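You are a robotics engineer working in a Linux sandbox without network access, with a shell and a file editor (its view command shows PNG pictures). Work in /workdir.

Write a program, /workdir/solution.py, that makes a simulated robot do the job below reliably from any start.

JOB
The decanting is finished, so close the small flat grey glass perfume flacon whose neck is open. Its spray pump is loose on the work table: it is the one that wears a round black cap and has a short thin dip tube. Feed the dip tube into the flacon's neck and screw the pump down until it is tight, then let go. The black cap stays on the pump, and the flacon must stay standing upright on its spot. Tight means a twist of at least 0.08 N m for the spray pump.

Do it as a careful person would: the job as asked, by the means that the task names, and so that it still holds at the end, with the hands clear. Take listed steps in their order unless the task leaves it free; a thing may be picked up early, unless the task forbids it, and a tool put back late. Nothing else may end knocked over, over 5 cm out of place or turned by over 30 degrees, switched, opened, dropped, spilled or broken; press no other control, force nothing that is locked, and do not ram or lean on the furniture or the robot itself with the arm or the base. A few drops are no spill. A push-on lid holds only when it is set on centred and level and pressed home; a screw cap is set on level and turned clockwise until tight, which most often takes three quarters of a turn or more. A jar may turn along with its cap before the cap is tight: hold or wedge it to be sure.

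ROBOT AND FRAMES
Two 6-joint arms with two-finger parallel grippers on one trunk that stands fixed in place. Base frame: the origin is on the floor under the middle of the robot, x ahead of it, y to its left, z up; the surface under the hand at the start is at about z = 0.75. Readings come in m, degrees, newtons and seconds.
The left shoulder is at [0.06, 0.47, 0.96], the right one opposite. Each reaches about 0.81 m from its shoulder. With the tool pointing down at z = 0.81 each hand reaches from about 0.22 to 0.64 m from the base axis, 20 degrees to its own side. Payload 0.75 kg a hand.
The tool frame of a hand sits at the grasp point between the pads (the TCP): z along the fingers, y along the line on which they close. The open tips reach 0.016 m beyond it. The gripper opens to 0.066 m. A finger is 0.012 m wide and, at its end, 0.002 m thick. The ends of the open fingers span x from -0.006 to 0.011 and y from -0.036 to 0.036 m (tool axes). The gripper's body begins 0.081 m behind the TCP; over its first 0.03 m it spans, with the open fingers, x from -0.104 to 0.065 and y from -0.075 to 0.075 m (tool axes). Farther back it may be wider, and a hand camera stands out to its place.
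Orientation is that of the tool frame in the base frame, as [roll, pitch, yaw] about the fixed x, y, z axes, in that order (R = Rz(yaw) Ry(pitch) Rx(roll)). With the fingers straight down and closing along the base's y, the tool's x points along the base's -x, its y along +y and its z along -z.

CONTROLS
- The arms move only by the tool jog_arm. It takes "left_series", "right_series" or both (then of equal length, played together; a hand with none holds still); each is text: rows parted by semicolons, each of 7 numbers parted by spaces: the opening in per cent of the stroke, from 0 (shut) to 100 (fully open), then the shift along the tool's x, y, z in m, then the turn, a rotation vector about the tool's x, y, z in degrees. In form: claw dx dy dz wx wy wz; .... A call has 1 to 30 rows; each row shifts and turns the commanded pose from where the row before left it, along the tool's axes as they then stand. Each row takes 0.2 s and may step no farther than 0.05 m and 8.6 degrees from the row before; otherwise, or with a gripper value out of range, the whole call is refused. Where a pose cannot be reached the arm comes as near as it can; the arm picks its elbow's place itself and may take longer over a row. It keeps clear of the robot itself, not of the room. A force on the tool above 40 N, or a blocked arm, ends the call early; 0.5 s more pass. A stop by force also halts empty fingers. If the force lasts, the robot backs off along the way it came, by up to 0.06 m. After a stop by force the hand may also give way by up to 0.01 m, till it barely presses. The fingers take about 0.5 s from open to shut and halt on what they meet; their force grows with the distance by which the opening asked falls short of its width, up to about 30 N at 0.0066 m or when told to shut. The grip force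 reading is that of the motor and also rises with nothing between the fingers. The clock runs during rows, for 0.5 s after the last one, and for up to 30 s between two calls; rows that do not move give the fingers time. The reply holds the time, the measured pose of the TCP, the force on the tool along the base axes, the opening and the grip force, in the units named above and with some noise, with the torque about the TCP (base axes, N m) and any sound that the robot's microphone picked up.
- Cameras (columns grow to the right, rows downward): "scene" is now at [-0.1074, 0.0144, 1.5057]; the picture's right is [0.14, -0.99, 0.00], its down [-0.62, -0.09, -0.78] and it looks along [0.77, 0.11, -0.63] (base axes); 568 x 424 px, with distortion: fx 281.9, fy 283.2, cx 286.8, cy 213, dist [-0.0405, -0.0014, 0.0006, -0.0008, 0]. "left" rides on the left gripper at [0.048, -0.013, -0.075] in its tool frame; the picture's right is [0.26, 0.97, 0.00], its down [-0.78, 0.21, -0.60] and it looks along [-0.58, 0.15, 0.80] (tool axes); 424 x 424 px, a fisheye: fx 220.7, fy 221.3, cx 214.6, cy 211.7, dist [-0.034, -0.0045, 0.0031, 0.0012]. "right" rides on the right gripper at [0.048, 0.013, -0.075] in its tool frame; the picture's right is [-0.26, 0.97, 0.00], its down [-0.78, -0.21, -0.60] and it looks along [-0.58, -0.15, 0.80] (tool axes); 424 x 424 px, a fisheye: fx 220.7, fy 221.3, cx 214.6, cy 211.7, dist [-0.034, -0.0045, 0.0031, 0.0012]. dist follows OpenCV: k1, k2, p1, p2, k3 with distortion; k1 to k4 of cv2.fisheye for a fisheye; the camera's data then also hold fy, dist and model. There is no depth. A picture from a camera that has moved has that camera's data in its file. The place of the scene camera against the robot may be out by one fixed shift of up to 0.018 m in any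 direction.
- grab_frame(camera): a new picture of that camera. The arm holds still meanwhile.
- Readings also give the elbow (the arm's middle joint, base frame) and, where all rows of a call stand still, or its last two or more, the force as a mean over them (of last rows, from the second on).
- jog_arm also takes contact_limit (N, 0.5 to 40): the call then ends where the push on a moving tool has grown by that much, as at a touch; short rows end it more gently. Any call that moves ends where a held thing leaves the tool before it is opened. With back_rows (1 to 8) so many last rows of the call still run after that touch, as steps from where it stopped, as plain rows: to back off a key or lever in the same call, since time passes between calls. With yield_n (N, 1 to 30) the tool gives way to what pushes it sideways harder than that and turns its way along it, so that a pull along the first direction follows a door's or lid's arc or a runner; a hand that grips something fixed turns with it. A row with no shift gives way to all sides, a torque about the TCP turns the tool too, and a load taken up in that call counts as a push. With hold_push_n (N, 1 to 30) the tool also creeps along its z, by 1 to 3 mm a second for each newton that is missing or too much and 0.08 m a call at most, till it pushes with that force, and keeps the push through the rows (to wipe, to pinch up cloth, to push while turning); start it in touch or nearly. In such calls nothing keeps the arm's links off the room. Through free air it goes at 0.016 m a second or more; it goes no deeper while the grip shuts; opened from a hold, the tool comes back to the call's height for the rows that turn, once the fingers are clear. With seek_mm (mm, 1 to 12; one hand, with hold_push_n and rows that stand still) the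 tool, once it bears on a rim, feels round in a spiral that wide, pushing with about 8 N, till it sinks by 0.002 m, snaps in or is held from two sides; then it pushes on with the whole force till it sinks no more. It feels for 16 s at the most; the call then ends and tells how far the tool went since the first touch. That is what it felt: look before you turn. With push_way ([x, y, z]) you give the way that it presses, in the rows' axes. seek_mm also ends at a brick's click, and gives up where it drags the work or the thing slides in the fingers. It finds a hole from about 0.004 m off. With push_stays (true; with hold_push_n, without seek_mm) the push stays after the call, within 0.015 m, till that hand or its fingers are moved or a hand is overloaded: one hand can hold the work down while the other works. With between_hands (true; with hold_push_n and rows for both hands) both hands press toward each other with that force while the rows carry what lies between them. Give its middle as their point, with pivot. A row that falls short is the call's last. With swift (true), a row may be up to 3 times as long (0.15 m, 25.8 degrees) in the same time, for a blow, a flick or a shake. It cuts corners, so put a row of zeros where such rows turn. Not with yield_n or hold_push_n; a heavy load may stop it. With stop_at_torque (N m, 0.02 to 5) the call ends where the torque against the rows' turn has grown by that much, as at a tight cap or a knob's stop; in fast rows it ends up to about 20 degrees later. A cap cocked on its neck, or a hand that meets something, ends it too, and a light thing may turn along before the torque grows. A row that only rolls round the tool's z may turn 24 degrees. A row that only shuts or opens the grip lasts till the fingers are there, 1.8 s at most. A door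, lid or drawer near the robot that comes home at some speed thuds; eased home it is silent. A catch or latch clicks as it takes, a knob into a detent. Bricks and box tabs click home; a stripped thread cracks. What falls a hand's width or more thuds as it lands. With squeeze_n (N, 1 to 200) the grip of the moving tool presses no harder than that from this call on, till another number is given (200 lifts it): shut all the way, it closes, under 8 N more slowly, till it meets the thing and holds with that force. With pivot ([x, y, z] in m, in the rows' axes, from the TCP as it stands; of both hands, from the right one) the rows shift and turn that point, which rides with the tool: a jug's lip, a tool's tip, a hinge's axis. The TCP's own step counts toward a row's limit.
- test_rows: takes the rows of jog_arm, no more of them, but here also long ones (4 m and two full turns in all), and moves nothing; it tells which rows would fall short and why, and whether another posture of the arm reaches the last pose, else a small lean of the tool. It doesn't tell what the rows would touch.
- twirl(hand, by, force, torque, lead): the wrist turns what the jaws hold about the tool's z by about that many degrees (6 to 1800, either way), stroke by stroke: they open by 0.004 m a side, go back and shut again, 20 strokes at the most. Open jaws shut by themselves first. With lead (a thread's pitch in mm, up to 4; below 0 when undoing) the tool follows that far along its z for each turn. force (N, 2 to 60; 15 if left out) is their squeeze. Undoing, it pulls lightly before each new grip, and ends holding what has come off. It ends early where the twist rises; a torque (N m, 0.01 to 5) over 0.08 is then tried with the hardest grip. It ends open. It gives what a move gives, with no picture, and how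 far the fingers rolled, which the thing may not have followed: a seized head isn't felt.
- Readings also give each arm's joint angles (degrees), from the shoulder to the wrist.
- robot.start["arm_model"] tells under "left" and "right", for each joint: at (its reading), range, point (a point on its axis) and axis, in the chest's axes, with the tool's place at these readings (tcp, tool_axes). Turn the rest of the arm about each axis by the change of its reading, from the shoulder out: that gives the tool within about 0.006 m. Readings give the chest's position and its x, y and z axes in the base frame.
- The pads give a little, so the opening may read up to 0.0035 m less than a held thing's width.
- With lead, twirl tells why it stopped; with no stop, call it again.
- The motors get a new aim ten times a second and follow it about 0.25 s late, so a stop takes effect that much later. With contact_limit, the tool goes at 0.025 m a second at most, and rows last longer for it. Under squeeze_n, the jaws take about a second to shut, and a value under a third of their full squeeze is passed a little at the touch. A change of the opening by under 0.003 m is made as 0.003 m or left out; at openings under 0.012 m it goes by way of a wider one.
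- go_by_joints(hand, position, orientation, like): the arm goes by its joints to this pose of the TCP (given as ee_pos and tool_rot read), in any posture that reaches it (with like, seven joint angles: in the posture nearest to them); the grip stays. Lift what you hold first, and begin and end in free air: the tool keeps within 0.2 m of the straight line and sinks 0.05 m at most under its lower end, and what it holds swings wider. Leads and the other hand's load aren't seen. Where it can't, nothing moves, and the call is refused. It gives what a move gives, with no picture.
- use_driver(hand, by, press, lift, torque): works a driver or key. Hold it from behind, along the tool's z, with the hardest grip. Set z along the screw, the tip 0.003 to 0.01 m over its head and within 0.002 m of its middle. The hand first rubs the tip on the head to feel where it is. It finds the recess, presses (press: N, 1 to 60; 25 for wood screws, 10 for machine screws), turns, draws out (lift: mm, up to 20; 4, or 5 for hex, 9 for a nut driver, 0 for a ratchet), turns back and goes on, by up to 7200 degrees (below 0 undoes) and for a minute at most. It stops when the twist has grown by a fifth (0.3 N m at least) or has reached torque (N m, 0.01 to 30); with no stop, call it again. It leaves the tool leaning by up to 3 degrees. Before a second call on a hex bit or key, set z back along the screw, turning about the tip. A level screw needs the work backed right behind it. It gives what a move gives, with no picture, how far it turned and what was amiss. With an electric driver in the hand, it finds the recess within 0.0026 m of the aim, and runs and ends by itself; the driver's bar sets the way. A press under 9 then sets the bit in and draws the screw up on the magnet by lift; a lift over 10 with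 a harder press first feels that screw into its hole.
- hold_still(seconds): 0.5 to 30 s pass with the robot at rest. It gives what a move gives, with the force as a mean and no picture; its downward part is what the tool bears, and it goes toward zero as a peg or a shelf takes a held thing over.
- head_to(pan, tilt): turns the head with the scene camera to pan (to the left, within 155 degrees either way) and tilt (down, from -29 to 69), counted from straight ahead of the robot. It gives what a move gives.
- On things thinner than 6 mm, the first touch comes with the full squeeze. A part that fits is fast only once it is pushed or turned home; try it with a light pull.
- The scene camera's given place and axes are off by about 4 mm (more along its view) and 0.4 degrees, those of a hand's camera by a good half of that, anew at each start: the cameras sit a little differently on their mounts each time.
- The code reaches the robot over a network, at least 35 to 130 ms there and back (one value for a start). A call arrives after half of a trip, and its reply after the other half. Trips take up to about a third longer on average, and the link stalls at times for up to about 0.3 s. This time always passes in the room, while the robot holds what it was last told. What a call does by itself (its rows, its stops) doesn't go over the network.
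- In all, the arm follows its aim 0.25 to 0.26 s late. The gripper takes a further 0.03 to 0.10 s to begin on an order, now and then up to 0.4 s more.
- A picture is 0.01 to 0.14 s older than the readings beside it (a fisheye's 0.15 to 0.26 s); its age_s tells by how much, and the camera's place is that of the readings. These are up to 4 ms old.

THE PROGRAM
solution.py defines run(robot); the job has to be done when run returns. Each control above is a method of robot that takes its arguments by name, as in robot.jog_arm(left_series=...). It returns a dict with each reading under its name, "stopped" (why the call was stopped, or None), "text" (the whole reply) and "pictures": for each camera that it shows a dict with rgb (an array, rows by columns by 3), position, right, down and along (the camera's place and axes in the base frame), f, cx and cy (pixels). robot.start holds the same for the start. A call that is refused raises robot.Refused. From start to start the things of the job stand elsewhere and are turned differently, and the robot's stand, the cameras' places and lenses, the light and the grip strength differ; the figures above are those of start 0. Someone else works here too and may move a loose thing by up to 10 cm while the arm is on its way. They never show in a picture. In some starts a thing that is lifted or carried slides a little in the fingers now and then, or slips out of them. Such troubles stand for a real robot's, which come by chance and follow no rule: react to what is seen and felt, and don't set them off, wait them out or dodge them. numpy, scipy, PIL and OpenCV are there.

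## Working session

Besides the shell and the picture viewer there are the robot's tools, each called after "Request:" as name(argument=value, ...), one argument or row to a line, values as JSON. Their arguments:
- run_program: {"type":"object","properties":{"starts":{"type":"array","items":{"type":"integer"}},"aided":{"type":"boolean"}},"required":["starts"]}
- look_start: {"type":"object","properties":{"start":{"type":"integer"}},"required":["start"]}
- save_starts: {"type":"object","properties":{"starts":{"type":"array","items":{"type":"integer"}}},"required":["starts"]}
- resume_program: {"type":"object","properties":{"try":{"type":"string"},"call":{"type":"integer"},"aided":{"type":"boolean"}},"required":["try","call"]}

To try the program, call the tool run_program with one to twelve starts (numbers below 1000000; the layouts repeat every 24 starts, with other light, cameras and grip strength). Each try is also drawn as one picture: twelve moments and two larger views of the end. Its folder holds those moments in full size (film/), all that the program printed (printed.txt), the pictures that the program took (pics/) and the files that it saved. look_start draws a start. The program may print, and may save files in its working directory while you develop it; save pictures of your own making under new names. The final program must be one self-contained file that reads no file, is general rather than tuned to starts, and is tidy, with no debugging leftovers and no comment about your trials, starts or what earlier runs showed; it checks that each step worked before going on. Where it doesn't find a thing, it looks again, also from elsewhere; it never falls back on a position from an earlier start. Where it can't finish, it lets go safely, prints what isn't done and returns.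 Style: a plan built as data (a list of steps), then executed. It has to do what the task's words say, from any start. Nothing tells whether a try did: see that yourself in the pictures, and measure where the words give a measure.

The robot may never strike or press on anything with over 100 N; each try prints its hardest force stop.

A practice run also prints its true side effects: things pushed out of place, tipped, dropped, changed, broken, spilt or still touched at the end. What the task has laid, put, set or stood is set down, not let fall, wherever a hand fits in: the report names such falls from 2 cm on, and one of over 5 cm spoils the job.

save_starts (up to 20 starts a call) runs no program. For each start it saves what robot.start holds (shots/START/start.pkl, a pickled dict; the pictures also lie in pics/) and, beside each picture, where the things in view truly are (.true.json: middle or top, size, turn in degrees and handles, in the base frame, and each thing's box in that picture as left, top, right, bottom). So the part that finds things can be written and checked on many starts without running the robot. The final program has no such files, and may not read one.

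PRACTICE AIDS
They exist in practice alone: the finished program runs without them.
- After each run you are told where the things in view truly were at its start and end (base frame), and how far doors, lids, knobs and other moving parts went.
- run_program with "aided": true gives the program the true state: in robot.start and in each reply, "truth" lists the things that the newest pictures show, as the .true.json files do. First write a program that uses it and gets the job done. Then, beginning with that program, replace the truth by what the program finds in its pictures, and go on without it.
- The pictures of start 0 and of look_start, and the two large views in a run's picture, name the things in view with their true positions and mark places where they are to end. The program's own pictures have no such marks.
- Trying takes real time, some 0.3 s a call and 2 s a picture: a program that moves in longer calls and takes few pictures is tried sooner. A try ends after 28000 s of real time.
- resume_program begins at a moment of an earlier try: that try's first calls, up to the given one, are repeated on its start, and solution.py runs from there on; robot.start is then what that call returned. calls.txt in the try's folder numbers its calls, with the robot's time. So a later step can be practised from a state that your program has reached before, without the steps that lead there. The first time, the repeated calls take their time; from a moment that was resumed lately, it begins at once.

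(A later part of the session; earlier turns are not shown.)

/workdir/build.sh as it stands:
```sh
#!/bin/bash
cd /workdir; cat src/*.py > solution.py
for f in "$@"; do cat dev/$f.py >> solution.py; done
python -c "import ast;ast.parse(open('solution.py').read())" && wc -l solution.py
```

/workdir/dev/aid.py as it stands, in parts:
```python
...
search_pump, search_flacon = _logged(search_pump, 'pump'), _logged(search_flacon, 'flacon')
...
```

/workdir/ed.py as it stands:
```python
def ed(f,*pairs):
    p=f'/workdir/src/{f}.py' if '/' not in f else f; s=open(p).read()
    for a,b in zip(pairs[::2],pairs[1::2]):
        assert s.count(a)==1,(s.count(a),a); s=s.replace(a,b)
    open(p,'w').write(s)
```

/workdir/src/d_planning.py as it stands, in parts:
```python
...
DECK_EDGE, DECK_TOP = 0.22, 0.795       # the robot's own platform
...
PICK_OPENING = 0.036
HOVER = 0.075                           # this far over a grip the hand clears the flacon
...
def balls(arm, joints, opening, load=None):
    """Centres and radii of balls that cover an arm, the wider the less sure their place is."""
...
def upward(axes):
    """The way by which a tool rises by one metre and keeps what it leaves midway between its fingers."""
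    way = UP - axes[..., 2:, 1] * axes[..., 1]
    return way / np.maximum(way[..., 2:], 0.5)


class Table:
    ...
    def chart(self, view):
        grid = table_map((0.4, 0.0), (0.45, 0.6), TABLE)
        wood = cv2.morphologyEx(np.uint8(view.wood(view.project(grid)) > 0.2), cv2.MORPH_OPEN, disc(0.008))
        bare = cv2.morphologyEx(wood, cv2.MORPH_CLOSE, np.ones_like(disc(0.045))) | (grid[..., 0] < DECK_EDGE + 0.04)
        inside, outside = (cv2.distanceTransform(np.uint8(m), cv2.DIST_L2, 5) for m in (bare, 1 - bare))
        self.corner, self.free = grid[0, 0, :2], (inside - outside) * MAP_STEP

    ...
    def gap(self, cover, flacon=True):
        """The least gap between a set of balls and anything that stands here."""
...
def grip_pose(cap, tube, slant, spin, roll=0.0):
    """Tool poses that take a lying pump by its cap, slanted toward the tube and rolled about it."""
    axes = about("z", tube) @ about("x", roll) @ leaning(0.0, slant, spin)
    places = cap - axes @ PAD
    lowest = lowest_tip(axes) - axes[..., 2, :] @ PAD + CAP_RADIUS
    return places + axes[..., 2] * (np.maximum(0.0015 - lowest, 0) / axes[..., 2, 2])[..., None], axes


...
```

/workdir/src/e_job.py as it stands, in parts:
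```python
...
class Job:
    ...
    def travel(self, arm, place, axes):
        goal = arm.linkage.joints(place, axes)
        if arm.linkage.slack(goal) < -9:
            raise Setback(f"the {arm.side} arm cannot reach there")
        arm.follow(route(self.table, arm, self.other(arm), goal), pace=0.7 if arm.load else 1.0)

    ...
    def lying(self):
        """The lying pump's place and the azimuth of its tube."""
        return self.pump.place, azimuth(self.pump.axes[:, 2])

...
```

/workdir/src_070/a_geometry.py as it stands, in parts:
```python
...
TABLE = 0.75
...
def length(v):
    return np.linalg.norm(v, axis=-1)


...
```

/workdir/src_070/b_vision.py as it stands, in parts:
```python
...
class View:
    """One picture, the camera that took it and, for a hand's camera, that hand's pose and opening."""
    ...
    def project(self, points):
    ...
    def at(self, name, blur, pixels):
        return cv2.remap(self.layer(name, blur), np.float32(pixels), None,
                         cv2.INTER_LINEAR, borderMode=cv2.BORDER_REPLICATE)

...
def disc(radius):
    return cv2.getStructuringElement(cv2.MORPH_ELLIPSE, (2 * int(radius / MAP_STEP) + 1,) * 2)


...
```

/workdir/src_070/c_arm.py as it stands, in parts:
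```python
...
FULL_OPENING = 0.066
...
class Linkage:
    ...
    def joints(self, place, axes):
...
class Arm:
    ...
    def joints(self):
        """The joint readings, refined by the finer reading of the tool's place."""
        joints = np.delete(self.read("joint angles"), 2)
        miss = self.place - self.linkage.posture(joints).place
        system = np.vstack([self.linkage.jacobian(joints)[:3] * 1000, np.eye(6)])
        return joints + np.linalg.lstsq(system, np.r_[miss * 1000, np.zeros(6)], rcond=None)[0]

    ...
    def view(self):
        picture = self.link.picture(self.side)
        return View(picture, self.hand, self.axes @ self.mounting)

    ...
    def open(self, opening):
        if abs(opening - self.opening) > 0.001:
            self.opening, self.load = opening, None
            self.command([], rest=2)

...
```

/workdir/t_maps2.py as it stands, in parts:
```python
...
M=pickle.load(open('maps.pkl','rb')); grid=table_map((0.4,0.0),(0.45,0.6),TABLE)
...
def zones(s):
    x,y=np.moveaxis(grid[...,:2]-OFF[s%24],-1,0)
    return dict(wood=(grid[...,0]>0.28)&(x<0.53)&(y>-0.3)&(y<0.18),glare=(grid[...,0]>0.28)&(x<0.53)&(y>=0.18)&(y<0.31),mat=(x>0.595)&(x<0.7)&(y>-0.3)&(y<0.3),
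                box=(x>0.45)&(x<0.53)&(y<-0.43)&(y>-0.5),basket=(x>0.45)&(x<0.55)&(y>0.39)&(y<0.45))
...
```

```bash
cd /workdir && cat src/c_arm.py; cat t_chart.py t_edge.py t_feas.py t_maps2.py
```

```text
# ---------------------------------------------------------------- arms

FULL_OPENING = 0.066
REACH = 0.578                                           # farther out, joint friction reads as a large force
PLAY = np.array([0.16, 0.63, 0.4, 0.2, 0.2, 0.2])       # degrees by which friction holds each joint back
MOST_BIAS = np.array([0.3, 0.4, 0.7, 0.8, 0.8, 0.8])    # and by which its sag may differ from the usual
STIFFNESS = np.array([5.0, 5.4, 7.0, 1.0, 1.0, 1.0])    # N m per degree
SHOULDER = np.eye(6)[1]

Posture = namedtuple("Posture", "place axes elbow wrist")


class Linkage:
    """Kinematics of one arm, for many poses at once, with the wrist always bent the same way."""

    def __init__(self, start, side):
        model = start["arm_model"][side]
        shoulder, elbow, wrist = np.array(model["point"])[[1, 3, 5]]
        self.sign = -1 if side == "left" else 1
        self.shoulder = np.array(start["chest position"]) + shoulder
        self.upper, self.fore = length(elbow - shoulder), length(wrist - elbow)
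        self.hand = length(np.array(model["tcp"]) - wrist)
        ahead = (elbow - shoulder) @ heading(self.sign * model["at"][0])
        self.crank = np.degrees(np.arctan2(ahead, (elbow - shoulder)[2])) - model["at"][1]
        self.limits = np.delete(np.array(model["range"]), 2, 0) + [4, -4]
        self.limits[2, 0] = self.bend(REACH) + self.crank
        self.limits[4, 0] = 12

    def bend(self, distance):
        cosine = (distance ** 2 - self.upper ** 2 - self.fore ** 2) / (2 * self.upper * self.fore)
        return np.degrees(np.arccos(np.clip(cosine, -1, 1)))

    def posture(self, joints):
        q = np.moveaxis(np.asarray(joints), -1, 0)
        base = about("z", self.sign * q[0])
        elbow = self.shoulder + (base @ about("y", q[1] + self.crank))[..., 2] * self.upper
        fore = base @ about("y", q[1] + q[2])
        wrist = elbow + fore[..., 2] * self.fore
        axes = fore @ about("z", self.sign * q[3]) @ about("y", q[4]) @ about("z", self.sign * q[5])
        return Posture(wrist + axes[..., 2] * self.hand, axes, elbow, wrist)

    def joints(self, place, axes):
        wrist = place - axes[..., 2] * self.hand - self.shoulder
        bend = self.bend(length(wrist))
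        lifted = np.arctan2(self.fore * np.sin(np.radians(bend)), self.upper + self.fore * np.cos(np.radians(bend)))
        pitch = np.degrees(np.arctan2(length(wrist[..., :2]), wrist[..., 2]) - lifted)
        m = np.swapaxes(about("z", azimuth(wrist)) @ about("y", pitch + bend), -1, -2) @ axes
        return np.stack([self.sign * azimuth(wrist), pitch - self.crank, bend + self.crank,
                         self.sign * azimuth(m[..., 2]), np.degrees(np.arccos(np.clip(m[..., 2, 2], -1, 1))),
                         self.sign * np.degrees(np.arctan2(m[..., 2, 1], -m[..., 2, 0]))], -1)

    def slack(self, joints):
        """Degrees to the nearest limit; below zero where the posture is not to be used."""
        return np.minimum(joints - self.limits[:, 0], self.limits[:, 1] - joints).min(-1)

    def jacobian(self, joints):
        """Shift (m) and turn (degrees) of the tool for each degree of each joint."""
        now, moved = self.posture(joints), self.posture(joints + 0.01 * np.eye(6))
        return np.hstack([moved.place - now.place, turn_vector(moved.axes @ now.axes.T)]).T / 0.01

    def band(self, joints):
        """The middle and the half width of the commands that leave these joints standing.

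        The shoulder sags and sticks the more, the farther out it carries the wrist."""
        out = length((self.posture(joints).wrist - self.shoulder)[:2])
        return joints + SHOULDER * (0.72 - 2.8 * out), PLAY + SHOULDER * 1.1 * out

    def bearing(self, joints, force):
        """By how much the commands must lead for the tool to bear down with this force."""
        return -np.degrees(self.jacobian(joints)[2]) * force / STIFFNESS


class Link:
    """The robot and its latest readings."""

    def __init__(self, robot):
        self.robot, self.readings = robot, robot.start
        self.popped = False         # a push-on cap was heard to pop off and has not snapped home since

    def call(self, control, **arguments):
        try:
            reply = getattr(self.robot, control)(**arguments)
        except self.robot.Refused as refusal:
            raise Setback(f"{control} was refused: {refusal}") from refusal
        self.readings = {**self.readings, **reply}
        pop, snap = (str(reply.get("heard")).rfind(sound) for sound in ("pop", "snap"))
        self.popped = self.popped if pop == snap else pop > snap
        return reply

    def picture(self, camera):
        return self.call("grab_frame", camera=camera)["pictures"][camera]


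class Arm:
    """One arm, steered by its joints so that their play and sag can be allowed for."""

    def __init__(self, link, side):
        self.link, self.side = link, side
        self.linkage = Linkage(link.robot.start, side)
        self.camera = np.array([0.048, 0.013 * self.linkage.sign, -0.075])
        self.opening = min(float(self.read("gripper_width")), FULL_OPENING)
        self.load = None            # the held pump, in the tool's frame
        self.aim = self.joints      # the joints as commanded
        self.bias = np.zeros(6)     # how far the friction's band has been found to be off
        self.mounting = mounting_error(View(link.robot.start["pictures"][side], self.hand))
        self.tilt = np.eye(3)       # how the true vertical leans in this arm's readings, over the flacon

    def read(self, name):
        return np.array(self.link.readings[f"{self.side}_{name}"], float)

    @property
    def place(self):
        return self.read("ee_pos")

    @property
    def axes(self):
        return Rotation.from_euler("xyz", self.read("tool_rot"), degrees=True).as_matrix()

    @property
    def hand(self):
        return self.place, self.axes, float(self.read("gripper_width"))

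    @property
    def joints(self):
        """The joint readings, refined by the finer reading of the tool's place."""
        joints = np.delete(self.read("joint angles"), 2)
        miss = self.place - self.linkage.posture(joints).place
        system = np.vstack([self.linkage.jacobian(joints)[:3] * 1000, np.eye(6)])
        return joints + np.linalg.lstsq(system, np.r_[miss * 1000, np.zeros(6)], rcond=None)[0]

    @property
    def strain(self):
        """Where each command lies within the friction's band: at -1 or 1 the joint is about to move."""
        middle, play = self.linkage.band(self.joints)
        return (self.aim - middle - self.bias) / play

    def in_base(self, sight):
        return Sight(self.place + self.axes @ sight.place, self.axes @ sight.axes, sight.score)

    def in_tool(self, sight):
        return Sight((sight.place - self.place) @ self.axes, self.axes.T @ sight.axes, sight.score)

    def view(self):
        picture = self.link.picture(self.side)
        return View(picture, self.hand, self.axes @ self.mounting)

    def rows(self, aims, pace):
        """Rows that lead the command through these joint values, at a share of the greatest pace."""
        joints = [self.aim]
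        for aim in aims:
            fine = self.linkage.posture(np.linspace(joints[-1], aim, 9))
            shift = length(np.diff(fine.place, axis=0)).max() * 8
            twist = length(turn_vector(fine.axes[1:] @ fine.axes[:-1].transpose(0, 2, 1))).max() * 8
            count = max(shift / 0.045, twist / 8.2, np.abs(aim - joints[-1]).max() / 10) / pace
            joints.extend(np.linspace(joints[-1], aim, max(1, int(np.ceil(count))) + 1)[1:])
        places, axes, _, _ = self.linkage.posture(np.array(joints))
        return [[*((places[i + 1] - places[i]) @ axes[i]), *turn_vector(axes[i].T @ axes[i + 1])]
                for i in range(len(joints) - 1)]

    def command(self, aims, pace=1.0, rest=1, **options):
        """Send the command through these joint values; returns why it was stopped, or None."""
        claw = 100 * self.opening / FULL_OPENING
        rows = [" ".join(f"{v:.6f}" for v in (claw, *row)) for row in self.rows(aims, pace) + [[0] * 6] * rest]
        stopped = None
        while rows and not stopped:
            series = {f"{self.side}_series": ";".join(rows[:30])}
            stopped, rows = self.link.call("jog_arm", **series, **options)["stopped"], rows[30:]
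        if len(aims):
            self.aim = np.array(aims[-1])
        if stopped or np.abs(self.aim - self.joints).max() > 12:
            self.aim = self.joints
        return stopped

    def lead(self, joints, strain, force=0.0):
        """The command that strains these joints so against their friction and bears down with a force."""
        middle, play = self.linkage.band(joints)
        return middle + self.bias + strain * play + self.linkage.bearing(joints, force)

    def follow(self, path, pace=1.0):
        """Draw the joints along a path, taking up their play wherever they reverse."""
        last, strain, aims = self.joints, self.strain, []
        for joints in path:
            way, far = np.sign(joints - last), np.abs(joints - last)
            needed = np.where(far > 1, way, np.where(far > 0.03, way * np.maximum(way * strain, 0.85), strain))
            if np.abs(needed - strain).max() > 1 and far.max() > 0.6:
                aims.append(self.lead(last, needed))
            aims.append(self.lead(joints, needed))
            last, strain = joints, needed
        stopped = self.command(aims, pace)
        if stopped:
            raise Setback(f"the {self.side} arm was stopped: {stopped}")
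        if length(self.linkage.posture(last).place - self.place) > 0.012:
            raise Setback(f"something holds the {self.side} arm back")
        self.bias = np.clip(self.bias + 0.35 * (far > 1) * np.clip(last - self.joints, -1, 1), -MOST_BIAS, MOST_BIAS)

    def bear_along(self, path, force, pace=1.0):
        """Follow a path while bearing down with about this force."""
        path = np.array([self.joints, *path])
        speed = np.gradient(path, axis=0) if len(path) > 1 else np.zeros((1, 6))
        loaded, moving = np.sign(self.linkage.bearing(path[0], force)), np.clip(np.abs(speed) / 0.15 - 0.5, 0, 1)
        strains = moving * np.sign(speed) + (1 - moving) * loaded
        stopped = self.command([self.lead(*pair, force) for pair in zip(path, strains)], pace, swift=pace > 1)
        if stopped:
            raise Setback(f"the {self.side} arm was stopped: {stopped}")

    def relax(self):
        """Take the push off the tool without moving it."""
        self.command([self.lead(self.joints, np.clip(self.strain, -0.6, 0.6) * (1 - SHOULDER))])

    def line(self, place, axes):
        """The joints along a straight line from where the tool is."""
        twist = turn_vector(axes @ self.axes.T)
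        count = int(np.ceil(max(1, length(place - self.place) / 0.025, length(twist) / 8)))
        share = np.arange(1, count + 1)[:, None] / count
        return self.linkage.joints(self.place + share * (place - self.place), turn(share * twist) @ self.axes)

    def reaches(self, path):
        jumps = np.abs(np.diff([self.joints, *path], axis=0)).max()
        return self.linkage.slack(path).min() >= min(-9, self.linkage.slack(self.joints) - 1) and jumps < 60

    def rise(self, height):
        """Bring the tool up to this height: straight where the arm can, else by the shoulder alone."""
        for level in np.arange(height, self.place[2], -0.03)[::-1]:
            path = self.line(np.r_[self.place[:2], level], self.axes)
            lift = (level - self.place[2]) / self.linkage.jacobian(self.joints)[2, 1]
            self.follow(path if self.reaches(path) else [self.joints + lift * SHOULDER], 0.6)

    def move(self, place, axes=None, within=None, pace=0.6):
        """Move in a straight line, and then trim the pose until it is right to `within` metres."""
        axes = self.axes if axes is None else axes
        path = self.line(place, axes)
        if not self.reaches(path):
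            raise Setback(f"the {self.side} arm cannot reach there")
        self.follow(path, pace)
        for _ in range(4 if within else 0):
            if length(place - self.place) < within and length(turn_vector(axes @ self.axes.T)) < 1.2:
                break
            self.trim(place, axes)

    def trim(self, place, axes):
        """A small step toward a pose that avoids reversing the stickiest joints."""
        joints, strain = self.joints, self.strain
        weights = np.repeat([1 / 0.0003, 1 / 0.5], 3)
        system = np.vstack([self.linkage.jacobian(joints) * weights[:, None], 0.7 * np.eye(6)])
        wanted = np.r_[np.r_[place - self.place, turn_vector(axes @ self.axes.T)] * weights, np.zeros(6)]
        options = []
        for used in ([0, 1, 2, 3, 4, 5], [0, 2, 3, 4, 5], [0, 3, 4, 5]):
            change = np.zeros(6)
            change[used] = np.linalg.lstsq(system[:, used], wanted, rcond=None)[0]
            reversing = (change * strain < -0.02) @ [0, 4, 1, 0, 0, 0]
            options.append((((system @ change - wanted) ** 2).sum() + reversing, change))
        self.follow([joints + min(options, key=lambda option: option[0])[1]])

    def lower(self, most, step=0.002, pose=None, way=UP):
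        """Go down in short steps, along a line through a pose; returns whether something came to bear the tool."""
        start, stalls = self.place, 0
        through, axes = pose or (start, self.axes)
        for _ in range(int(most / step) + 12):
            height = self.place[2]
            if stalls == 2 or start[2] - height > most - step / 2:
                break
            (self.trim if self.strain[1] > 0.7 else self.move)(through + (height - step - through[2]) * way, axes)
            stalls = stalls + 1 if height - self.place[2] < 0.4 * step and self.strain[1] > 1.25 else 0
        return start[2] - self.place[2] < most - step / 2

    def open(self, opening):
        if abs(opening - self.opening) > 0.001:
            self.opening, self.load = opening, None
            self.command([], rest=2)

    def shut(self, force):
        self.opening = 0.0
        if self.command([], squeeze_n=force):
            self.command([], squeeze_n=force)

    def holds_cap(self):
        """The pads give a little on the cap; the flacon's body would keep them a millimetre wider than this."""
        return self.opening == 0 and 0.017 < self.read("gripper_width") < 0.0215
import sys,glob,io,contextlib
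from t_feas import *
with contextlib.redirect_stdout(io.StringIO()): job=make('runs/072_start99','005_scene')
ims=[]
for a in sys.argv[1:]:
    d=sorted(glob.glob(f'runs/*start{a}'))[-1] if a.isdigit() else 'runs/'+a
    v=View(pic(d,[f.split('/')[-1][:-4] for f in sorted(glob.glob(d+'/pics/*scene.png'))][1])); job.table.chart(v)
    grid=table_map((0.4,0.0),(0.45,0.6),TABLE); px=np.float32(v.project(grid)); im=cv2.remap(v.picture['rgb'][...,::-1].copy(),px,None,cv2.INTER_LINEAR)
    e=np.abs(job.table.free)<0.0021; im[e]=(0,255,0); im=im[::-1,::-1][20:330].copy(); cv2.putText(im,d[5:]+' %.2f'%v.wood_tint,(3,300),0,0.6,(0,255,255),1); ims.append(im)
while len(ims)%2: ims.append(ims[0]*0)
cv2.imwrite('m.png',np.vstack([np.hstack(ims[i:i+2]) for i in range(0,len(ims),2)]))
import sys,pickle,json,glob,re,numpy as np
from t_feas import *
import io,contextlib
with contextlib.redirect_stdout(io.StringIO()): job=make('runs/072_start99','005_scene')
seen=set(); rows=[]
for d in sorted(glob.glob('runs/0[5-7]*'))[::-1]:
    s=int(d.split('start')[1])
    try: t=open(d+'/debug.txt').read()
    except: continue
    if s in seen or 'find the pump' not in t: continue
    head=t[:t.index('find the pump')]; f=re.findall(r'search flacon (\S+)/\S+ \[(.*?)\]',head); F=re.search(r'F\[(.*?)\]',head)
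    if len(f)<2 or not F: continue
    seen.add(s); F=np.array(F[1].split(),float)[:2]; a,b=(np.array(x[1].split(),float)[:2] for x in (f[0],f[-1]))
    T=json.load(open(f'shots/{s%24}/pics/000_scene.true.json')); T=T if isinstance(T,list) else T['things']
    tubes=[x['centre'] for x in T if x['name']=='test tube']
    if not tubes: continue
    tx=round((tubes[0][0]-0.6)/0.05)*0.05+0.6
    job.table.chart(View(pic(d,[f.split('/')[-1][:-4] for f in sorted(glob.glob(d+'/pics/*scene.png'))][1])))
    edge=np.median([tx-0.1+job.table.room(np.array([tx-0.1,y])) for y in (-0.05,0,0.05,0.1)])
    rows.append((s,f[0][0],*(a-F),*(b-F),1e3*(edge-tx)))
    print(s,f[0][0],'scene',a-F,'hand',b-F,'edge-tube %.0f'%(1e3*(edge-tx)),'aligned %.0f'%(1e3*(edge-tx)+(b-a)[0]))
import sys,json,pickle,numpy as np,cv2
import solution as S
from solution import *
np.set_printoptions(precision=1,suppress=True,linewidth=200)
class R:
    Refused=Exception
def pic(d,n):
    p=json.load(open(f'{d}/pics/{n}.json')); p['rgb']=cv2.imread(f'{d}/pics/{n}.png')[...,::-1].copy(); return p
def make(d,n='005_scene'):
    r=R(); r.start=pickle.load(open('shots/0/start.pkl','rb')); job=Job(r); job.table.chart(View(pic(d,n))); return job
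if __name__=='__main__':
  for d,F,yaw in (('runs/071_start212',(0.494,-0.136),-18),('runs/071_start215',(0.512,0.004),-107),('runs/071_start208',(0.48,-0.025),-42)):
    job=make(d); best=[]
    ch=S.cheapest
    def cheap(c,w): best.append(np.min(c)); return np.unravel_index(np.argmin(c),np.shape(c))
    S.cheapest=cheap; print(d)
    for dx in (-0.02,0,0.02,0.035):
        row=[]
        for dy in (-0.03,0,0.03):
            job.table.flacon=Sight(np.array([F[0]+dx,F[1]+dy,0.802]),about('z',yaw),1); out=[]
            for arm in job.arms:
                job.arm=arm; job.feeds=[]; t=job.plan_feed()[0]; out.append('%5.0f@%3d(%3.0f)'%(best[-1],t,job.feed_costs(arm,AROUND).min()))
            s=job.plan_stroke(); out.append('S%5.0f %s%3d'%(best[-1],s.arm.side[0],s.span))
            row.append(' '.join(out))
        print(dx,' | '.join(row))
    S.cheapest=ch
import pickle,json,glob
from t_feas import *
M=pickle.load(open('maps.pkl','rb')); grid=table_map((0.4,0.0),(0.45,0.6),TABLE)
def offset(s):
    for f in ('scene','left','right'):
        T=json.load(open(f'shots/{s%24}/pics/000_{f}.true.json')); T=T if isinstance(T,list) else T['things']
        for t in T:
            ref={'toner cap':(0.601,-0.264),'large storage basket':(0.476,0.482),'test tube rack':(0.613,0.104),'lettered box lid':(0.472,-0.504)}.get(t['name'])
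            if ref: return np.round((np.array(t['centre'][:2])-ref)/0.05)*0.05
OFF={s:offset(s) for s in range(24)}
def zones(s):
    x,y=np.moveaxis(grid[...,:2]-OFF[s%24],-1,0)
    return dict(wood=(grid[...,0]>0.28)&(x<0.53)&(y>-0.3)&(y<0.18),glare=(grid[...,0]>0.28)&(x<0.53)&(y>=0.18)&(y<0.31),mat=(x>0.595)&(x<0.7)&(y>-0.3)&(y<0.3),
                box=(x>0.45)&(x<0.53)&(y<-0.43)&(y>-0.5),basket=(x>0.45)&(x<0.55)&(y>0.39)&(y<0.45))
if __name__=='__main__':
  rows=[]
  for (s,pan),p in sorted(M.items()):
    v=View(p); px=v.project(grid); r=v.at('grey',1.0,px)/v.wood_tint; l=v.at('light',1.0,px)-v.wood_light; b=v.at('blue',1.0,px); Z=zones(s); b=b-np.median(b[Z['wood']])
    q=lambda a,k,pp: np.percentile(a[Z[k]],pp)
    rows.append([s,v.wood_tint,q(r,'wood',3),q(r,'wood',97),q(r,'glare',10),q(r,'mat',50),q(r,'mat',80),q(r,'box',30),q(r,'basket',80),q(b,'wood',97),q(b,'glare',90),q(b,'mat',20),q(b,'mat',50)])
  rows=np.array(rows); np.set_printoptions(precision=2)
  print('s tint  r:wood3 wood97 glare10 mat50 mat80 box30 basket80 b:wood97 glare90 mat20 mat50')
  for pp in (0,5,50,95,100): print(np.percentile(rows,pp,axis=0))
  print(rows[np.argsort(-rows[:,6])[:8]]); print(rows[np.argsort(rows[:,4])[:5]])
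```

```bash
cd /workdir && export OMP_NUM_THREADS=1 && cat > t_maps3.py <<'E'
from t_maps2 import *
rows=[]
for (s,pan),p in sorted(M.items()):
    v=View(p); px=v.project(grid); d=v.at('grey',1.0,px)-v.wood_tint; Z=zones(s)
    q=lambda k,pp: np.percentile(d[Z[k]],pp)
    rows.append([s,v.wood_tint,q('wood',97),q('wood',3),q('glare',90),q('glare',70),q('mat',20),q('mat',50),q('box',70),q('basket',20),q('basket',80)])
rows=np.array(rows); np.set_printoptions(precision=2)
print('s tint wood97 wood3 glare90 glare70 mat20 mat50 box70 basket20 basket80')
for pp in (0,5,25,50,75,95,100): print(np.percentile(rows,pp,axis=0))
print(rows[np.argsort(rows[:,6])[:8]]); print(rows[np.argsort(-rows[:,4])[:8]])
E
python t_maps3.py
```

```text
s tint wood97 wood3 glare90 glare70 mat20 mat50 box70 basket20 basket80
[24.   -0.54  0.04 -0.14  0.1   0.06  0.3   0.32 -1.34  0.49  0.53]
[28.75 -0.49  0.1  -0.12  0.13  0.09  0.33  0.35 -1.27  0.51  0.55]
[45.75 -0.45  0.13 -0.08  0.17  0.13  0.36  0.38 -1.22  0.54  0.58]
[60.5  -0.42  0.16 -0.06  0.19  0.16  0.37  0.39 -1.15  0.56  0.6 ]
[95.   -0.39  0.18 -0.05  0.23  0.19  0.39  0.41 -1.07  0.58  0.62]
[212.25  -0.36   0.22  -0.03   0.27   0.22   0.41   0.42  -0.39   0.61   0.65]
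[217.    -0.31   0.25  -0.02   0.32   0.27   0.43   0.44   0.02   0.64   0.68]
[[ 51.    -0.48   0.11  -0.14   0.13   0.1    0.3    0.33  -1.32   0.49   0.53]
 [124.    -0.5    0.14  -0.09   0.16   0.12   0.3    0.32  -0.94   0.5    0.54]
 [ 51.    -0.49   0.12  -0.13   0.15   0.12   0.31   0.34  -1.28   0.51   0.54]
 [ 51.    -0.5    0.13  -0.12   0.17   0.14   0.31   0.34  -1.27   0.51   0.55]
 [ 72.    -0.53   0.13  -0.12   0.11   0.06   0.33   0.35  -1.1    0.52   0.55]
 [ 50.    -0.42   0.07  -0.11   0.14   0.11   0.33   0.35  -1.25   0.51   0.54]
 [ 95.    -0.4    0.04  -0.13   0.12   0.07   0.33   0.35  -1.24   0.55   0.58]
 [ 72.    -0.54   0.13  -0.1    0.13   0.09   0.33   0.35  -0.22   0.52   0.55]]
[[ 71.    -0.37   0.23  -0.02   0.32   0.27   0.4    0.42  -1.21   0.6    0.62]
 [ 99.    -0.46   0.21  -0.05   0.3    0.22   0.37   0.4   -1.3    0.55   0.57]
 [215.    -0.37   0.23  -0.02   0.29   0.26   0.39   0.41  -1.12   0.61   0.63]
 [ 30.    -0.44   0.25  -0.05   0.29   0.25   0.4    0.42  -1.22   0.59   0.63]
 [209.    -0.39   0.2   -0.03   0.28   0.23   0.4    0.41  -1.08   0.58   0.61]
 [215.    -0.35   0.2   -0.04   0.27   0.23   0.37   0.39  -1.15   0.6    0.61]
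 [ 25.    -0.42   0.2   -0.06   0.27   0.23   0.4    0.42  -1.21   0.57   0.61]
 [ 99.    -0.46   0.2   -0.06   0.26   0.2    0.37   0.4   -1.34   0.55   0.58]]
```

```bash
cd /workdir && export OMP_NUM_THREADS=1 && cp -r src src_072 && cat ed.py && python - <<'E'
from ed import ed
ed('d_planning','''        wood = cv2.morphologyEx(np.uint8(view.wood(view.project(grid)) > 0.2), cv2.MORPH_OPEN, disc(0.008))
''','''        tint = view.at("grey", 1.0, view.project(grid)) - view.wood_tint
        wood = cv2.morphologyEx(np.uint8(np.abs(tint) < WOOD_TINTS), cv2.MORPH_OPEN, disc(0.008))
''','''CLUTTER_TOP = 0.93                      # whatever is not bare wood may stand this high
''','''WOOD_TINTS = 0.28                       # bare wood strays this far from its usual tint
CLUTTER_TOP = 0.93                      # whatever is not bare wood may stand this high
''','''    def room(self, points):
''','''    def align(self, view):
        """Shift the chart by as much as the camera that drew it misplaces the flacon."""
        seen = search_flacon(view, self.flacon.place, 0.03)[0]
        error = (seen.place - self.flacon.place)[:2]
        if seen.score > LEAD and length(error) < 0.035:
            self.corner = self.corner - error

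    def room(self, points):
''')
ed('b_vision','''PUMP_SURE, FLACON_SURE = 0.7, 0.35      # the least scores that count anywhere on the table
''','''LEAD = 0.15                             # the least score in the head's picture that is worth following
PUMP_SURE, FLACON_SURE = 0.7, 0.35      # the least scores that count anywhere on the table
''')
ed('e_job','''FLACON_SURE, "the flacon")
''','''FLACON_SURE, "the flacon")
        self.table.align(self.views[0])
''','lead.score > 0.15 and','lead.score > LEAD and','''            arm.open(FULL_OPENING)
            cap, tube = self.lying()
            place, axes = grip_pose(cap, tube, *grip)
            self.travel(arm, place + (TABLE + 0.018 + HOVER - place[2]) * upward(axes), axes)
''','''            cap, tube = self.lying()
            place, axes = grip_pose(cap, tube, *grip)
            place = place + (TABLE + 0.018 + HOVER - place[2]) * upward(axes)
            roomy = self.table.gap(balls(arm, arm.linkage.joints(place, axes), FULL_OPENING)) > 0.02
            arm.open(FULL_OPENING if roomy else PICK_OPENING)
            self.travel(arm, place, axes)
''')
E
./build.sh && python t_edge.py && python t_chart.py 124 72 51 99 215 71 && cat dev/aid.py | head -120
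```

```text
def ed(f,*pairs):
    p=f'/workdir/src/{f}.py' if '/' not in f else f; s=open(p).read()
    for a,b in zip(pairs[::2],pairs[1::2]):
        assert s.count(a)==1,(s.count(a),a); s=s.replace(a,b)
    open(p,'w').write(s)
1769 solution.py
99 0.48 scene [28.  13.6] hand [-5.3  2.9] edge-tube -6 aligned -39
98 0.58 scene [ 0.8 -5.8] hand [-6.4 -0.6] edge-tube -32 aligned -39
95 0.53 scene [ 0.2 -5.5] hand [-8.5  8.6] edge-tube -21 aligned -30
92 0.69 scene [-1.4 11.2] hand [ 8.3 16.3] edge-tube -34 aligned -24
127 0.35 scene [3.9 9.8] hand [-9.9  7.8] edge-tube -20 aligned -34
124 0.48 scene [-5.9  1.6] hand [ 1.  -8.4] edge-tube -32 aligned -25
77 0.76 scene [11.4 -2.3] hand [4.3 2.2] edge-tube -18 aligned -25
76 0.61 scene [ 8.  12.6] hand [ 1.3 -9.6] edge-tube -24 aligned -31
75 0.58 scene [ 6.8 -5.5] hand [-6.   6.4] edge-tube -35 aligned -48
74 0.75 scene [14.3  8.3] hand [-7.7  0. ] edge-tube -16 aligned -38
73 0.56 scene [-1.4 -4. ] hand [8.3 4.4] edge-tube -36 aligned -26
70 0.57 scene [3.4 9. ] hand [-0.9  9.9] edge-tube -30 aligned -34
69 0.57 scene [14.5  3.5] hand [1.3 1.8] edge-tube -13 aligned -26
71 0.34 scene [13.5  9.4] hand [-4.9  8. ] edge-tube -20 aligned -38
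68 0.70 scene [-11.3   2.8] hand [-1.3  8.9] edge-tube -42 aligned -32
72 0.43 scene [8.3 3.6] hand [-3.5 -7.9] edge-tube -22 aligned -34
67 0.66 scene [5.9 2.4] hand [0. 4.] edge-tube -26 aligned -32
61 0.67 scene [11.   3.2] hand [-2.2 -2.9] edge-tube -23 aligned -36
59 0.58 scene [ -5. -13.] hand [ 7.8 -1.9] edge-tube -38 aligned -25
56 0.61 scene [-0.7 -3.6] hand [0.9 3.9] edge-tube -35 aligned -33
66 0.61 scene [-5.3 -1.5] hand [1.  2.6] edge-tube -37 aligned -30
65 0.53 scene [-8.7 -1.7] hand [  1.3 -16.2] edge-tube -42 aligned -32
64 0.67 scene [ 4.5 -7.2] hand [-7.6  6.2] edge-tube -28 aligned -40
63 0.56 scene [-10.3   3.3] hand [-8.8  3.5] edge-tube -43 aligned -41
62 0.60 scene [-9.   5.5] hand [-11.6  -3.3] edge-tube -40 aligned -43
51 0.61 scene [1.6 4.2] hand [-6.   6.2] edge-tube -30 aligned -38
60 0.58 scene [11.  -0.5] hand [8.4 9.6] edge-tube -20 aligned -23
58 0.53 scene [-3.5 -4.7] hand [ 4.3 -1.4] edge-tube -32 aligned -24
57 0.71 scene [ 0.  -7.1] hand [ 5.9 -4.9] edge-tube -32 aligned -26
44 0.71 scene [-2.3 18. ] hand [ 8.3 16.6] edge-tube -35 aligned -24
35 0.69 scene [-6.8 -2.8] hand [ 5.4 -3.1] edge-tube -37 aligned -25
55 0.29 scene [-1.3  9.2] hand [-13.   11.7] edge-tube -35 aligned -47
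54 0.74 scene [ 6.6 -1.7] hand [-4.1  2.3] edge-tube -24 aligned -35
53 0.73 scene [-4.   3.9] hand [8.  4.8] edge-tube -36 aligned -24
52 0.51 scene [-3.3  3.7] hand [-1.6 -8.9] edge-tube -32 aligned -30
50 0.62 scene [-6.   6.1] hand [-8.1 -1. ] edge-tube -34 aligned -36
49 0.60 scene [ 9.2 -5.3] hand [4.6 0.7] edge-tube -19 aligned -24
48 0.51 scene [8.2 3.1] hand [-2.5 -9.9] edge-tube -26 aligned -37
42 0.53 scene [-3.8  5.7] hand [ 2.3 -3.7] edge-tube -36 aligned -30
29 0.64 scene [  9.  -11.7] hand [2.1 1.3] edge-tube -20 aligned -27
47 0.39 scene [-5.5 -9.5] hand [-8.7 10.1] edge-tube -34 aligned -37
46 0.50 scene [-2.2 10.3] hand [-1.9  5.6] edge-tube -34 aligned -34
45 0.55 scene [  6.5 -11.8] hand [ 3.2 -0.1] edge-tube -20 aligned -23
43 0.60 scene [10.3 -2.1] hand [1.9 4.5] edge-tube -23 aligned -31
41 0.54 scene [-6.  -2.4] hand [ -0.9 -15.8] edge-tube -37 aligned -32
40 0.53 scene [  7.1 -10.3] hand [-3.1  7.7] edge-tube -26 aligned -37
39 0.65 scene [-1.4 10.3] hand [-8.3  5. ] edge-tube -30 aligned -37
38 0.59 scene [-1.3 -9.8] hand [-12.2  -0.8] edge-tube -32 aligned -43
37 0.50 scene [12.  -4.5] hand [-3.4 -1.9] edge-tube -20 aligned -35
36 0.74 scene [ 6.6 -7.9] hand [8.4 8.9] edge-tube -29 aligned -27
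34 0.63 scene [-13.6   6.9] hand [2.1 4.2] edge-tube -46 aligned -30
33 0.69 scene [-1.   6.6] hand [ 8.  -4.1] edge-tube -32 aligned -23
32 0.65 scene [ 0.2 -7.5] hand [-3.7  3.6] edge-tube -32 aligned -36
30 0.57 scene [16.4 -0.9] hand [-5.3 15.1] edge-tube -15 aligned -37
28 0.54 scene [0.4 1.3] hand [ -1.5 -10.5] edge-tube -31 aligned -33


# ======== development wrapper
import pickle, traceback, sys
np.set_printoptions(precision=4, suppress=True, linewidth=170)
LOG = []; STATE = {'n': 0, 'truth': {}, 'time': 0}
NAMES = {'small perfume flacon': 'F', 'round flacon cap': 'C', 'spray pump': 'P'}
def _mm(v): return np.round(np.asarray(v) * 1000, 1)
_call = Link.call
def call(self, control, **a):
    r = _call(self, control, **a); STATE['n'] += 1; STATE['time'] = self.readings.get('time')
    T = {}
    for t in r.get('truth') or []:
        if t['name'] in NAMES:
            k = NAMES[t['name']]
            if k == 'P':
                c = [x for x in r['truth'] if x['name'] == 'round flacon cap']
                if not c or length(np.array(c[0]['centre']) - t['centre']) > 0.035: continue
            T[k] = (np.array(t['centre']), t['yaw'], t['tilt'])
    if control == 'grab_frame':
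        STATE['truth'] = T
        for p in r['pictures'].values(): p['n'] = STATE['n']; p['cam'] = a['camera']; p['truth'] = T; p['boxes'] = {NAMES[t['name']]: t.get('box') for t in r.get('truth') or [] if NAMES.get(t['name']) in T and length(np.array(t['centre']) - T[NAMES[t['name']]][0]) < 1e-6}
        print('  [%d t=%.0f] %s' % (STATE['n'], STATE['time'], a['camera']), ' '.join('%s%s y%.0f t%.0f' % (k, _mm(v[0]).astype(int), v[1], v[2]) for k, v in sorted(T.items())))
    elif r.get('stopped') or r.get('sound'): print('  [%d] stop' % STATE['n'], r.get('stopped'), r.get('sound'))
    odd = [l for l in r.get('text', '').split('\n') if l and not l.startswith(('left', 'right', 'time:', 'chest', 'head', 'truth'))]
    if odd and control != 'grab_frame': print('  [%d] TEXT' % STATE['n'], ' | '.join(odd)[:300])
    return r
Link.call = call
def _kind(score): return 'flacon' if score in (body_score, open_score) else 'closed' if score is closed_score else 'pump'
_refine = refine
def refine(score, view, guess, *a, **k):
    s = _refine(score, view, guess, *a, **k); kind = _kind(score); T = view.picture.get('truth', {})
    t = T.get('F' if kind != 'pump' else 'C'); e = _mm(s.place - t[0] - (0.026 * UP if kind != 'pump' else 0)) if t else None
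    if not STATE.get('seek'): print('      %s %.2f moved %s err %s ax %s' % (kind, s.score, _mm(s.place - guess.place), e, s.axes[:, 2].round(2)), 'yaw %.0f' % wrap(azimuth(s.axes[:, 0]) - t[1], 180) if t and kind != 'pump' else '')
    if not STATE.get('seek'): LOG.append(dict(op='refine', kind=kind, n=view.picture.get('n'), guess=tuple(guess), args=a, kw=getattr(score, 'keywords', {}), out=tuple(s), step=STATE.get('step')))
    return s
_seek = seek
def seek(score, view, guess, *a, **k):
    STATE['seek'] = True; s = _seek(score, view, guess, *a, **k); STATE['seek'] = False; kind = _kind(score); T = view.picture.get('truth', {})
    t = T.get('F' if kind != 'pump' else 'C'); e = _mm(s.place - t[0] - (0.026 * UP if kind != 'pump' else 0)) if t else None
    print('      seek %s %.2f moved %s err %s ax %s' % (kind, s.score, _mm(s.place - guess.place), e, s.axes[:, 2].round(2)))
    LOG.append(dict(op='seek', kind=kind, n=view.picture.get('n'), guess=tuple(guess), args=a, out=tuple(s), step=STATE.get('step')))
    return s
PICS = {}
def _logged(f, kind):
    def g(view, centre, half):
        r = f(view, centre, half); s = r[0]
        print('      search %s %.2f/%.2f %s az %.0f' % (kind, s.score, r[1].score if len(r) > 1 else 0, _mm(s.place), azimuth(s.axes[:, 0 if kind == 'flacon' else 2])))
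        LOG.append(dict(op='search', kind=kind, n=view.picture.get('n'), args=(centre, half), out=tuple(s), step=STATE.get('step')))
        return r
    return g
search_pump, search_flacon = _logged(search_pump, 'pump'), _logged(search_flacon, 'flacon')
_view = View.__init__
def _init(self, picture, hand=None, correction=0.0):
    _view(self, picture, hand, correction); picture = dict(picture, hand=hand, position=self.eye); PICS[picture.get('n', -len(PICS))] = picture
_mount = mounting_error
def mounting_error(view):
    e = _mount(view); print('  mounting', _mm(e)); return e
_seek_open = seek_open
def seek_open(view, guess):
    STATE['seek'] = True; s = _seek_open(view, guess); STATE['seek'] = False; t = view.picture.get('truth', {}).get('F')
    print('      seek open %.2f moved %s err %s ax %s' % (s.score, _mm(s.place - guess.place), _mm(s.place - t[0] - 0.026 * UP) if t else None, s.axes[:, 2].round(2)))
    LOG.append(dict(op='seek', kind='flacon', n=view.picture.get('n'), guess=tuple(guess), args=(), out=tuple(s), step=STATE.get('step'))); return s
View.__init__ = _init
def _trace(cls, name, show):
    f = getattr(cls, name)
    def g(self, *a, **k):
        r = f(self, *a, **k); print('   ', name, show(self, r, *a)); return r
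    setattr(cls, name, g)
_best = lambda s, r: [(round(float(p[0]), 1), p[1].side, [int(x) for x in p[2]]) for a in s.arms for p in [min((p for p in r if p[1] is a), key=lambda p: p[0])]]
_trace(Job, 'plan_carry', _best)
_trace(Job, 'plan_feed_grip', _best)
_trace(Job, 'plan_feed', lambda s, r: (r[0], r[1].round(3), r[2][:, 2].round(2), r[2][:, 0].round(2)))
_trace(Arm, 'shut', lambda s, r, f: (s.side, float(s.read('gripper_width')), float(s.read('grip_force')), s.place, s.read('ft_force')))
_sight_mouth = Job.sight_mouth
def sight_mouth(self, shown):
    n0 = len(LOG); r = _sight_mouth(self, shown)
    T = STATE['truth']; out = '    sight_mouth way %s tube %s' % (_mm(r[0]), r[1].round(3)); true = None
    if len(T) == 3:
        true = T['F'][0] + 0.026 * UP - T['C'][0], unit(T['P'][0] - T['C'][0])
        out += ' TRUE %s %s t%s ERR %s' % (_mm(true[0]), true[1].round(2), T['C'][2], _mm(r[0] - true[0]))
    LOG.append(dict(op='mouth', n=STATE['n'], first=n0, shown=shown, out=r, true=true)); print(out)
    return (true[0], r[1]) if CHEAT and true else r
Job.sight_mouth = sight_mouth
_trace(Job, 'plan_stroke', lambda s, r: (r.arm.side, r.span, r.first[:, 2].round(2), r.first[:, 0].round(2)))
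_trace(Stroke, 'learn', lambda s, r, *a: 'lean %.1f tilt %s drift %s' % (np.degrees(s.leans[a[0]][1]), turn_vector(s.arm.tilt).round(1), _mm(s.drift)))
_trace(Job, 'twist', lambda s, r, *a: 'followed %.0f spun %.0f turned %.0f %s' % (r, s.spun, s.turned, a))
_trace(Job, 'seat_collar', lambda s, r, h: 'over by %.1f' % (1e3 * (s.arm.place[2] - h)))
_trace(Job, 'capped', lambda s, r, v, *a: '%s cap %.2f body %.2f' % (r, mark(capped_score, v, *s.table.flacon[:2]), mark(body_score, v, *s.table.flacon[:2])))
_trace(Arm, 'move', lambda s, r, p, *a: '%s to %s miss %s F %s call %d' % (s.side, _mm(p), _mm(s.place - p), s.read('ft_force').round(0), STATE['n']) if not STATE.get('lower') else '\b')
_lower = Arm.lower
def lower(self, *a, **k):
    STATE['lower'] = True; out = sys.stdout; sys.stdout = open('/dev/null', 'w'); z = self.place[2]
    try: r = _lower(self, *a, **k)
    finally: STATE['lower'] = False; sys.stdout = out
    print('    lower', r, 'by %.1f' % ((z - self.place[2]) * 1e3), _mm(self.place), self.read('ft_force').round(0), 'call', STATE['n']); return r
Arm.lower = lower
def _pushy(name):
    f = getattr(Arm, name)
    def g(self, *a, **k):
        F = self.read('ft_force').round(0); z = _mm(self.place); r = f(self, *a, **k); print('   ', name, z, F, '->', _mm(self.place), self.read('ft_force').round(0), 'strain', self.strain.round(1), 'call', STATE['n'])
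        if name == 'bear_along':
            T = [self.read('ft_torque')]
            for _ in range(EXTRA): self.command([], rest=1); T.append(self.read('ft_torque'))
            LOG.append(dict(op='bear', n=STATE['n'], T=np.array(T), F=self.read('ft_force'), axes=self.axes, place=self.place, joints=self.joints, strain=self.strain, rows=len(a[0]), grip=float(self.read('grip_force')), side=self.side))
        if PEEK and name == 'bear_along': self.link.call('grab_frame', camera=self.side)
        return r
    setattr(Arm, name, g)
_pushy('relax'); _pushy('bear_along')
_command = Arm.command
def command(self, aims, *a, **k):
    before = (self.aim.copy(), self.joints, self.place, self.strain); r = _command(self, aims, *a, **k)
    LOG.append(dict(op='cmd', n=STATE['n'], side=self.side, before=before, aim=self.aim.copy(), joints=self.joints, place=self.place, strain=self.strain, bias=self.bias.copy(), F=self.read('ft_force'), text=self.link.readings.get('text', '')[:200]))
    return r
Arm.command = command
def _marked(step):
    def action(job):
        if STATE['n'] > 900: raise SystemExit('too many calls')
        STATE['step'] = step.aim; print('== call', STATE['n'], 't', STATE['time']); return step.action(job)
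    return step._replace(action=action)
```

View /workdir/m.png

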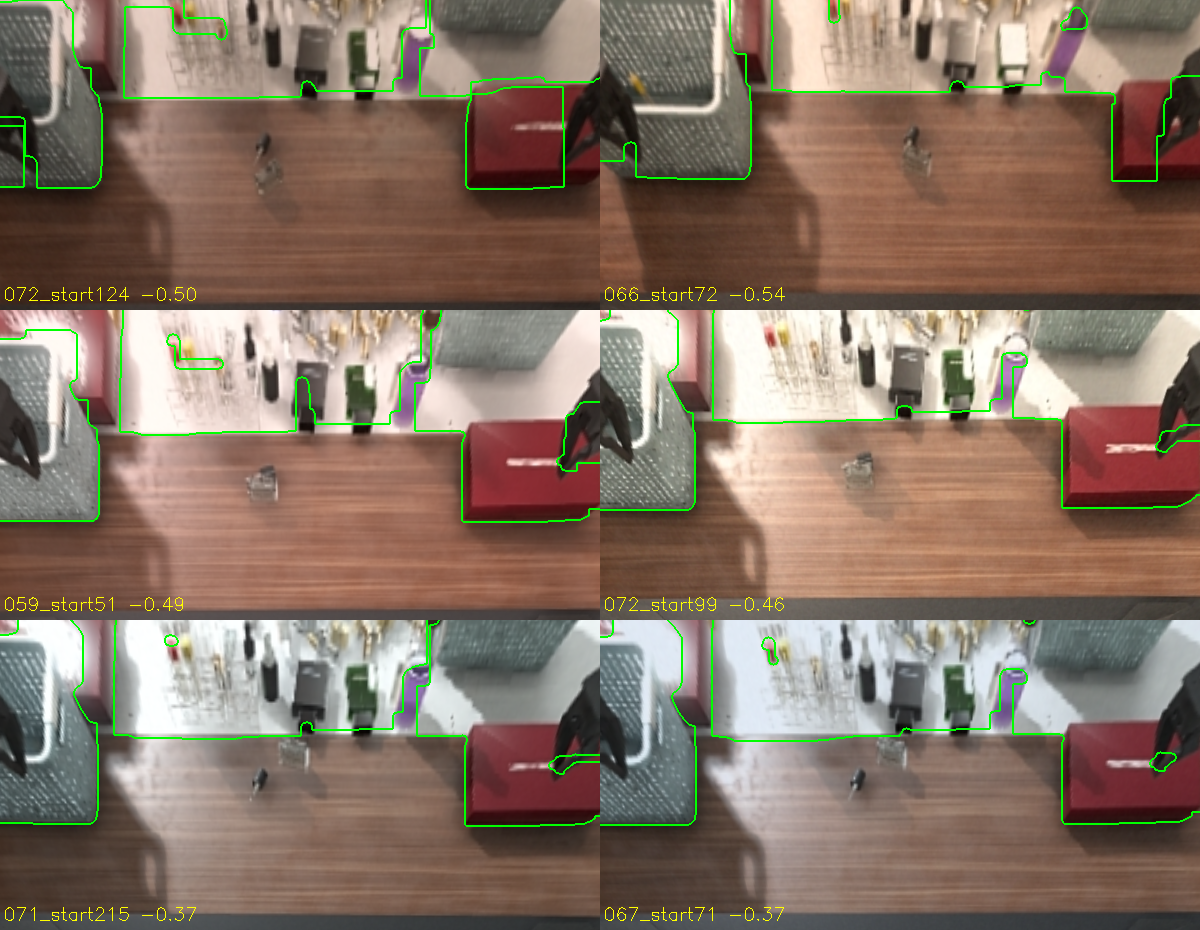

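```bash
cd /workdir && export OMP_NUM_THREADS=1 && python - <<'E'
from ed import ed
ed('d_planning','''        bare = cv2.morphologyEx(wood, cv2.MORPH_CLOSE, np.ones_like(disc(0.045))) | (grid[..., 0] < DECK_EDGE + 0.04)
''','''        square = np.ones_like(disc(0.045))
        bare = cv2.morphologyEx(wood, cv2.MORPH_CLOSE, square) | (grid[..., 0] < DECK_EDGE + 0.04)
        bare = cv2.morphologyEx(np.minimum.accumulate(bare), cv2.MORPH_OPEN, square)
''','''    def chart(self, view):
''','''    def chart(self, view):
        """Map the bare wood that reaches out from the robot, passing over small things and narrow inlets."""
''')
E
./build.sh && python t_chart.py 124 72 51 99 215 71 95 50
```

```text
1772 solution.py
```

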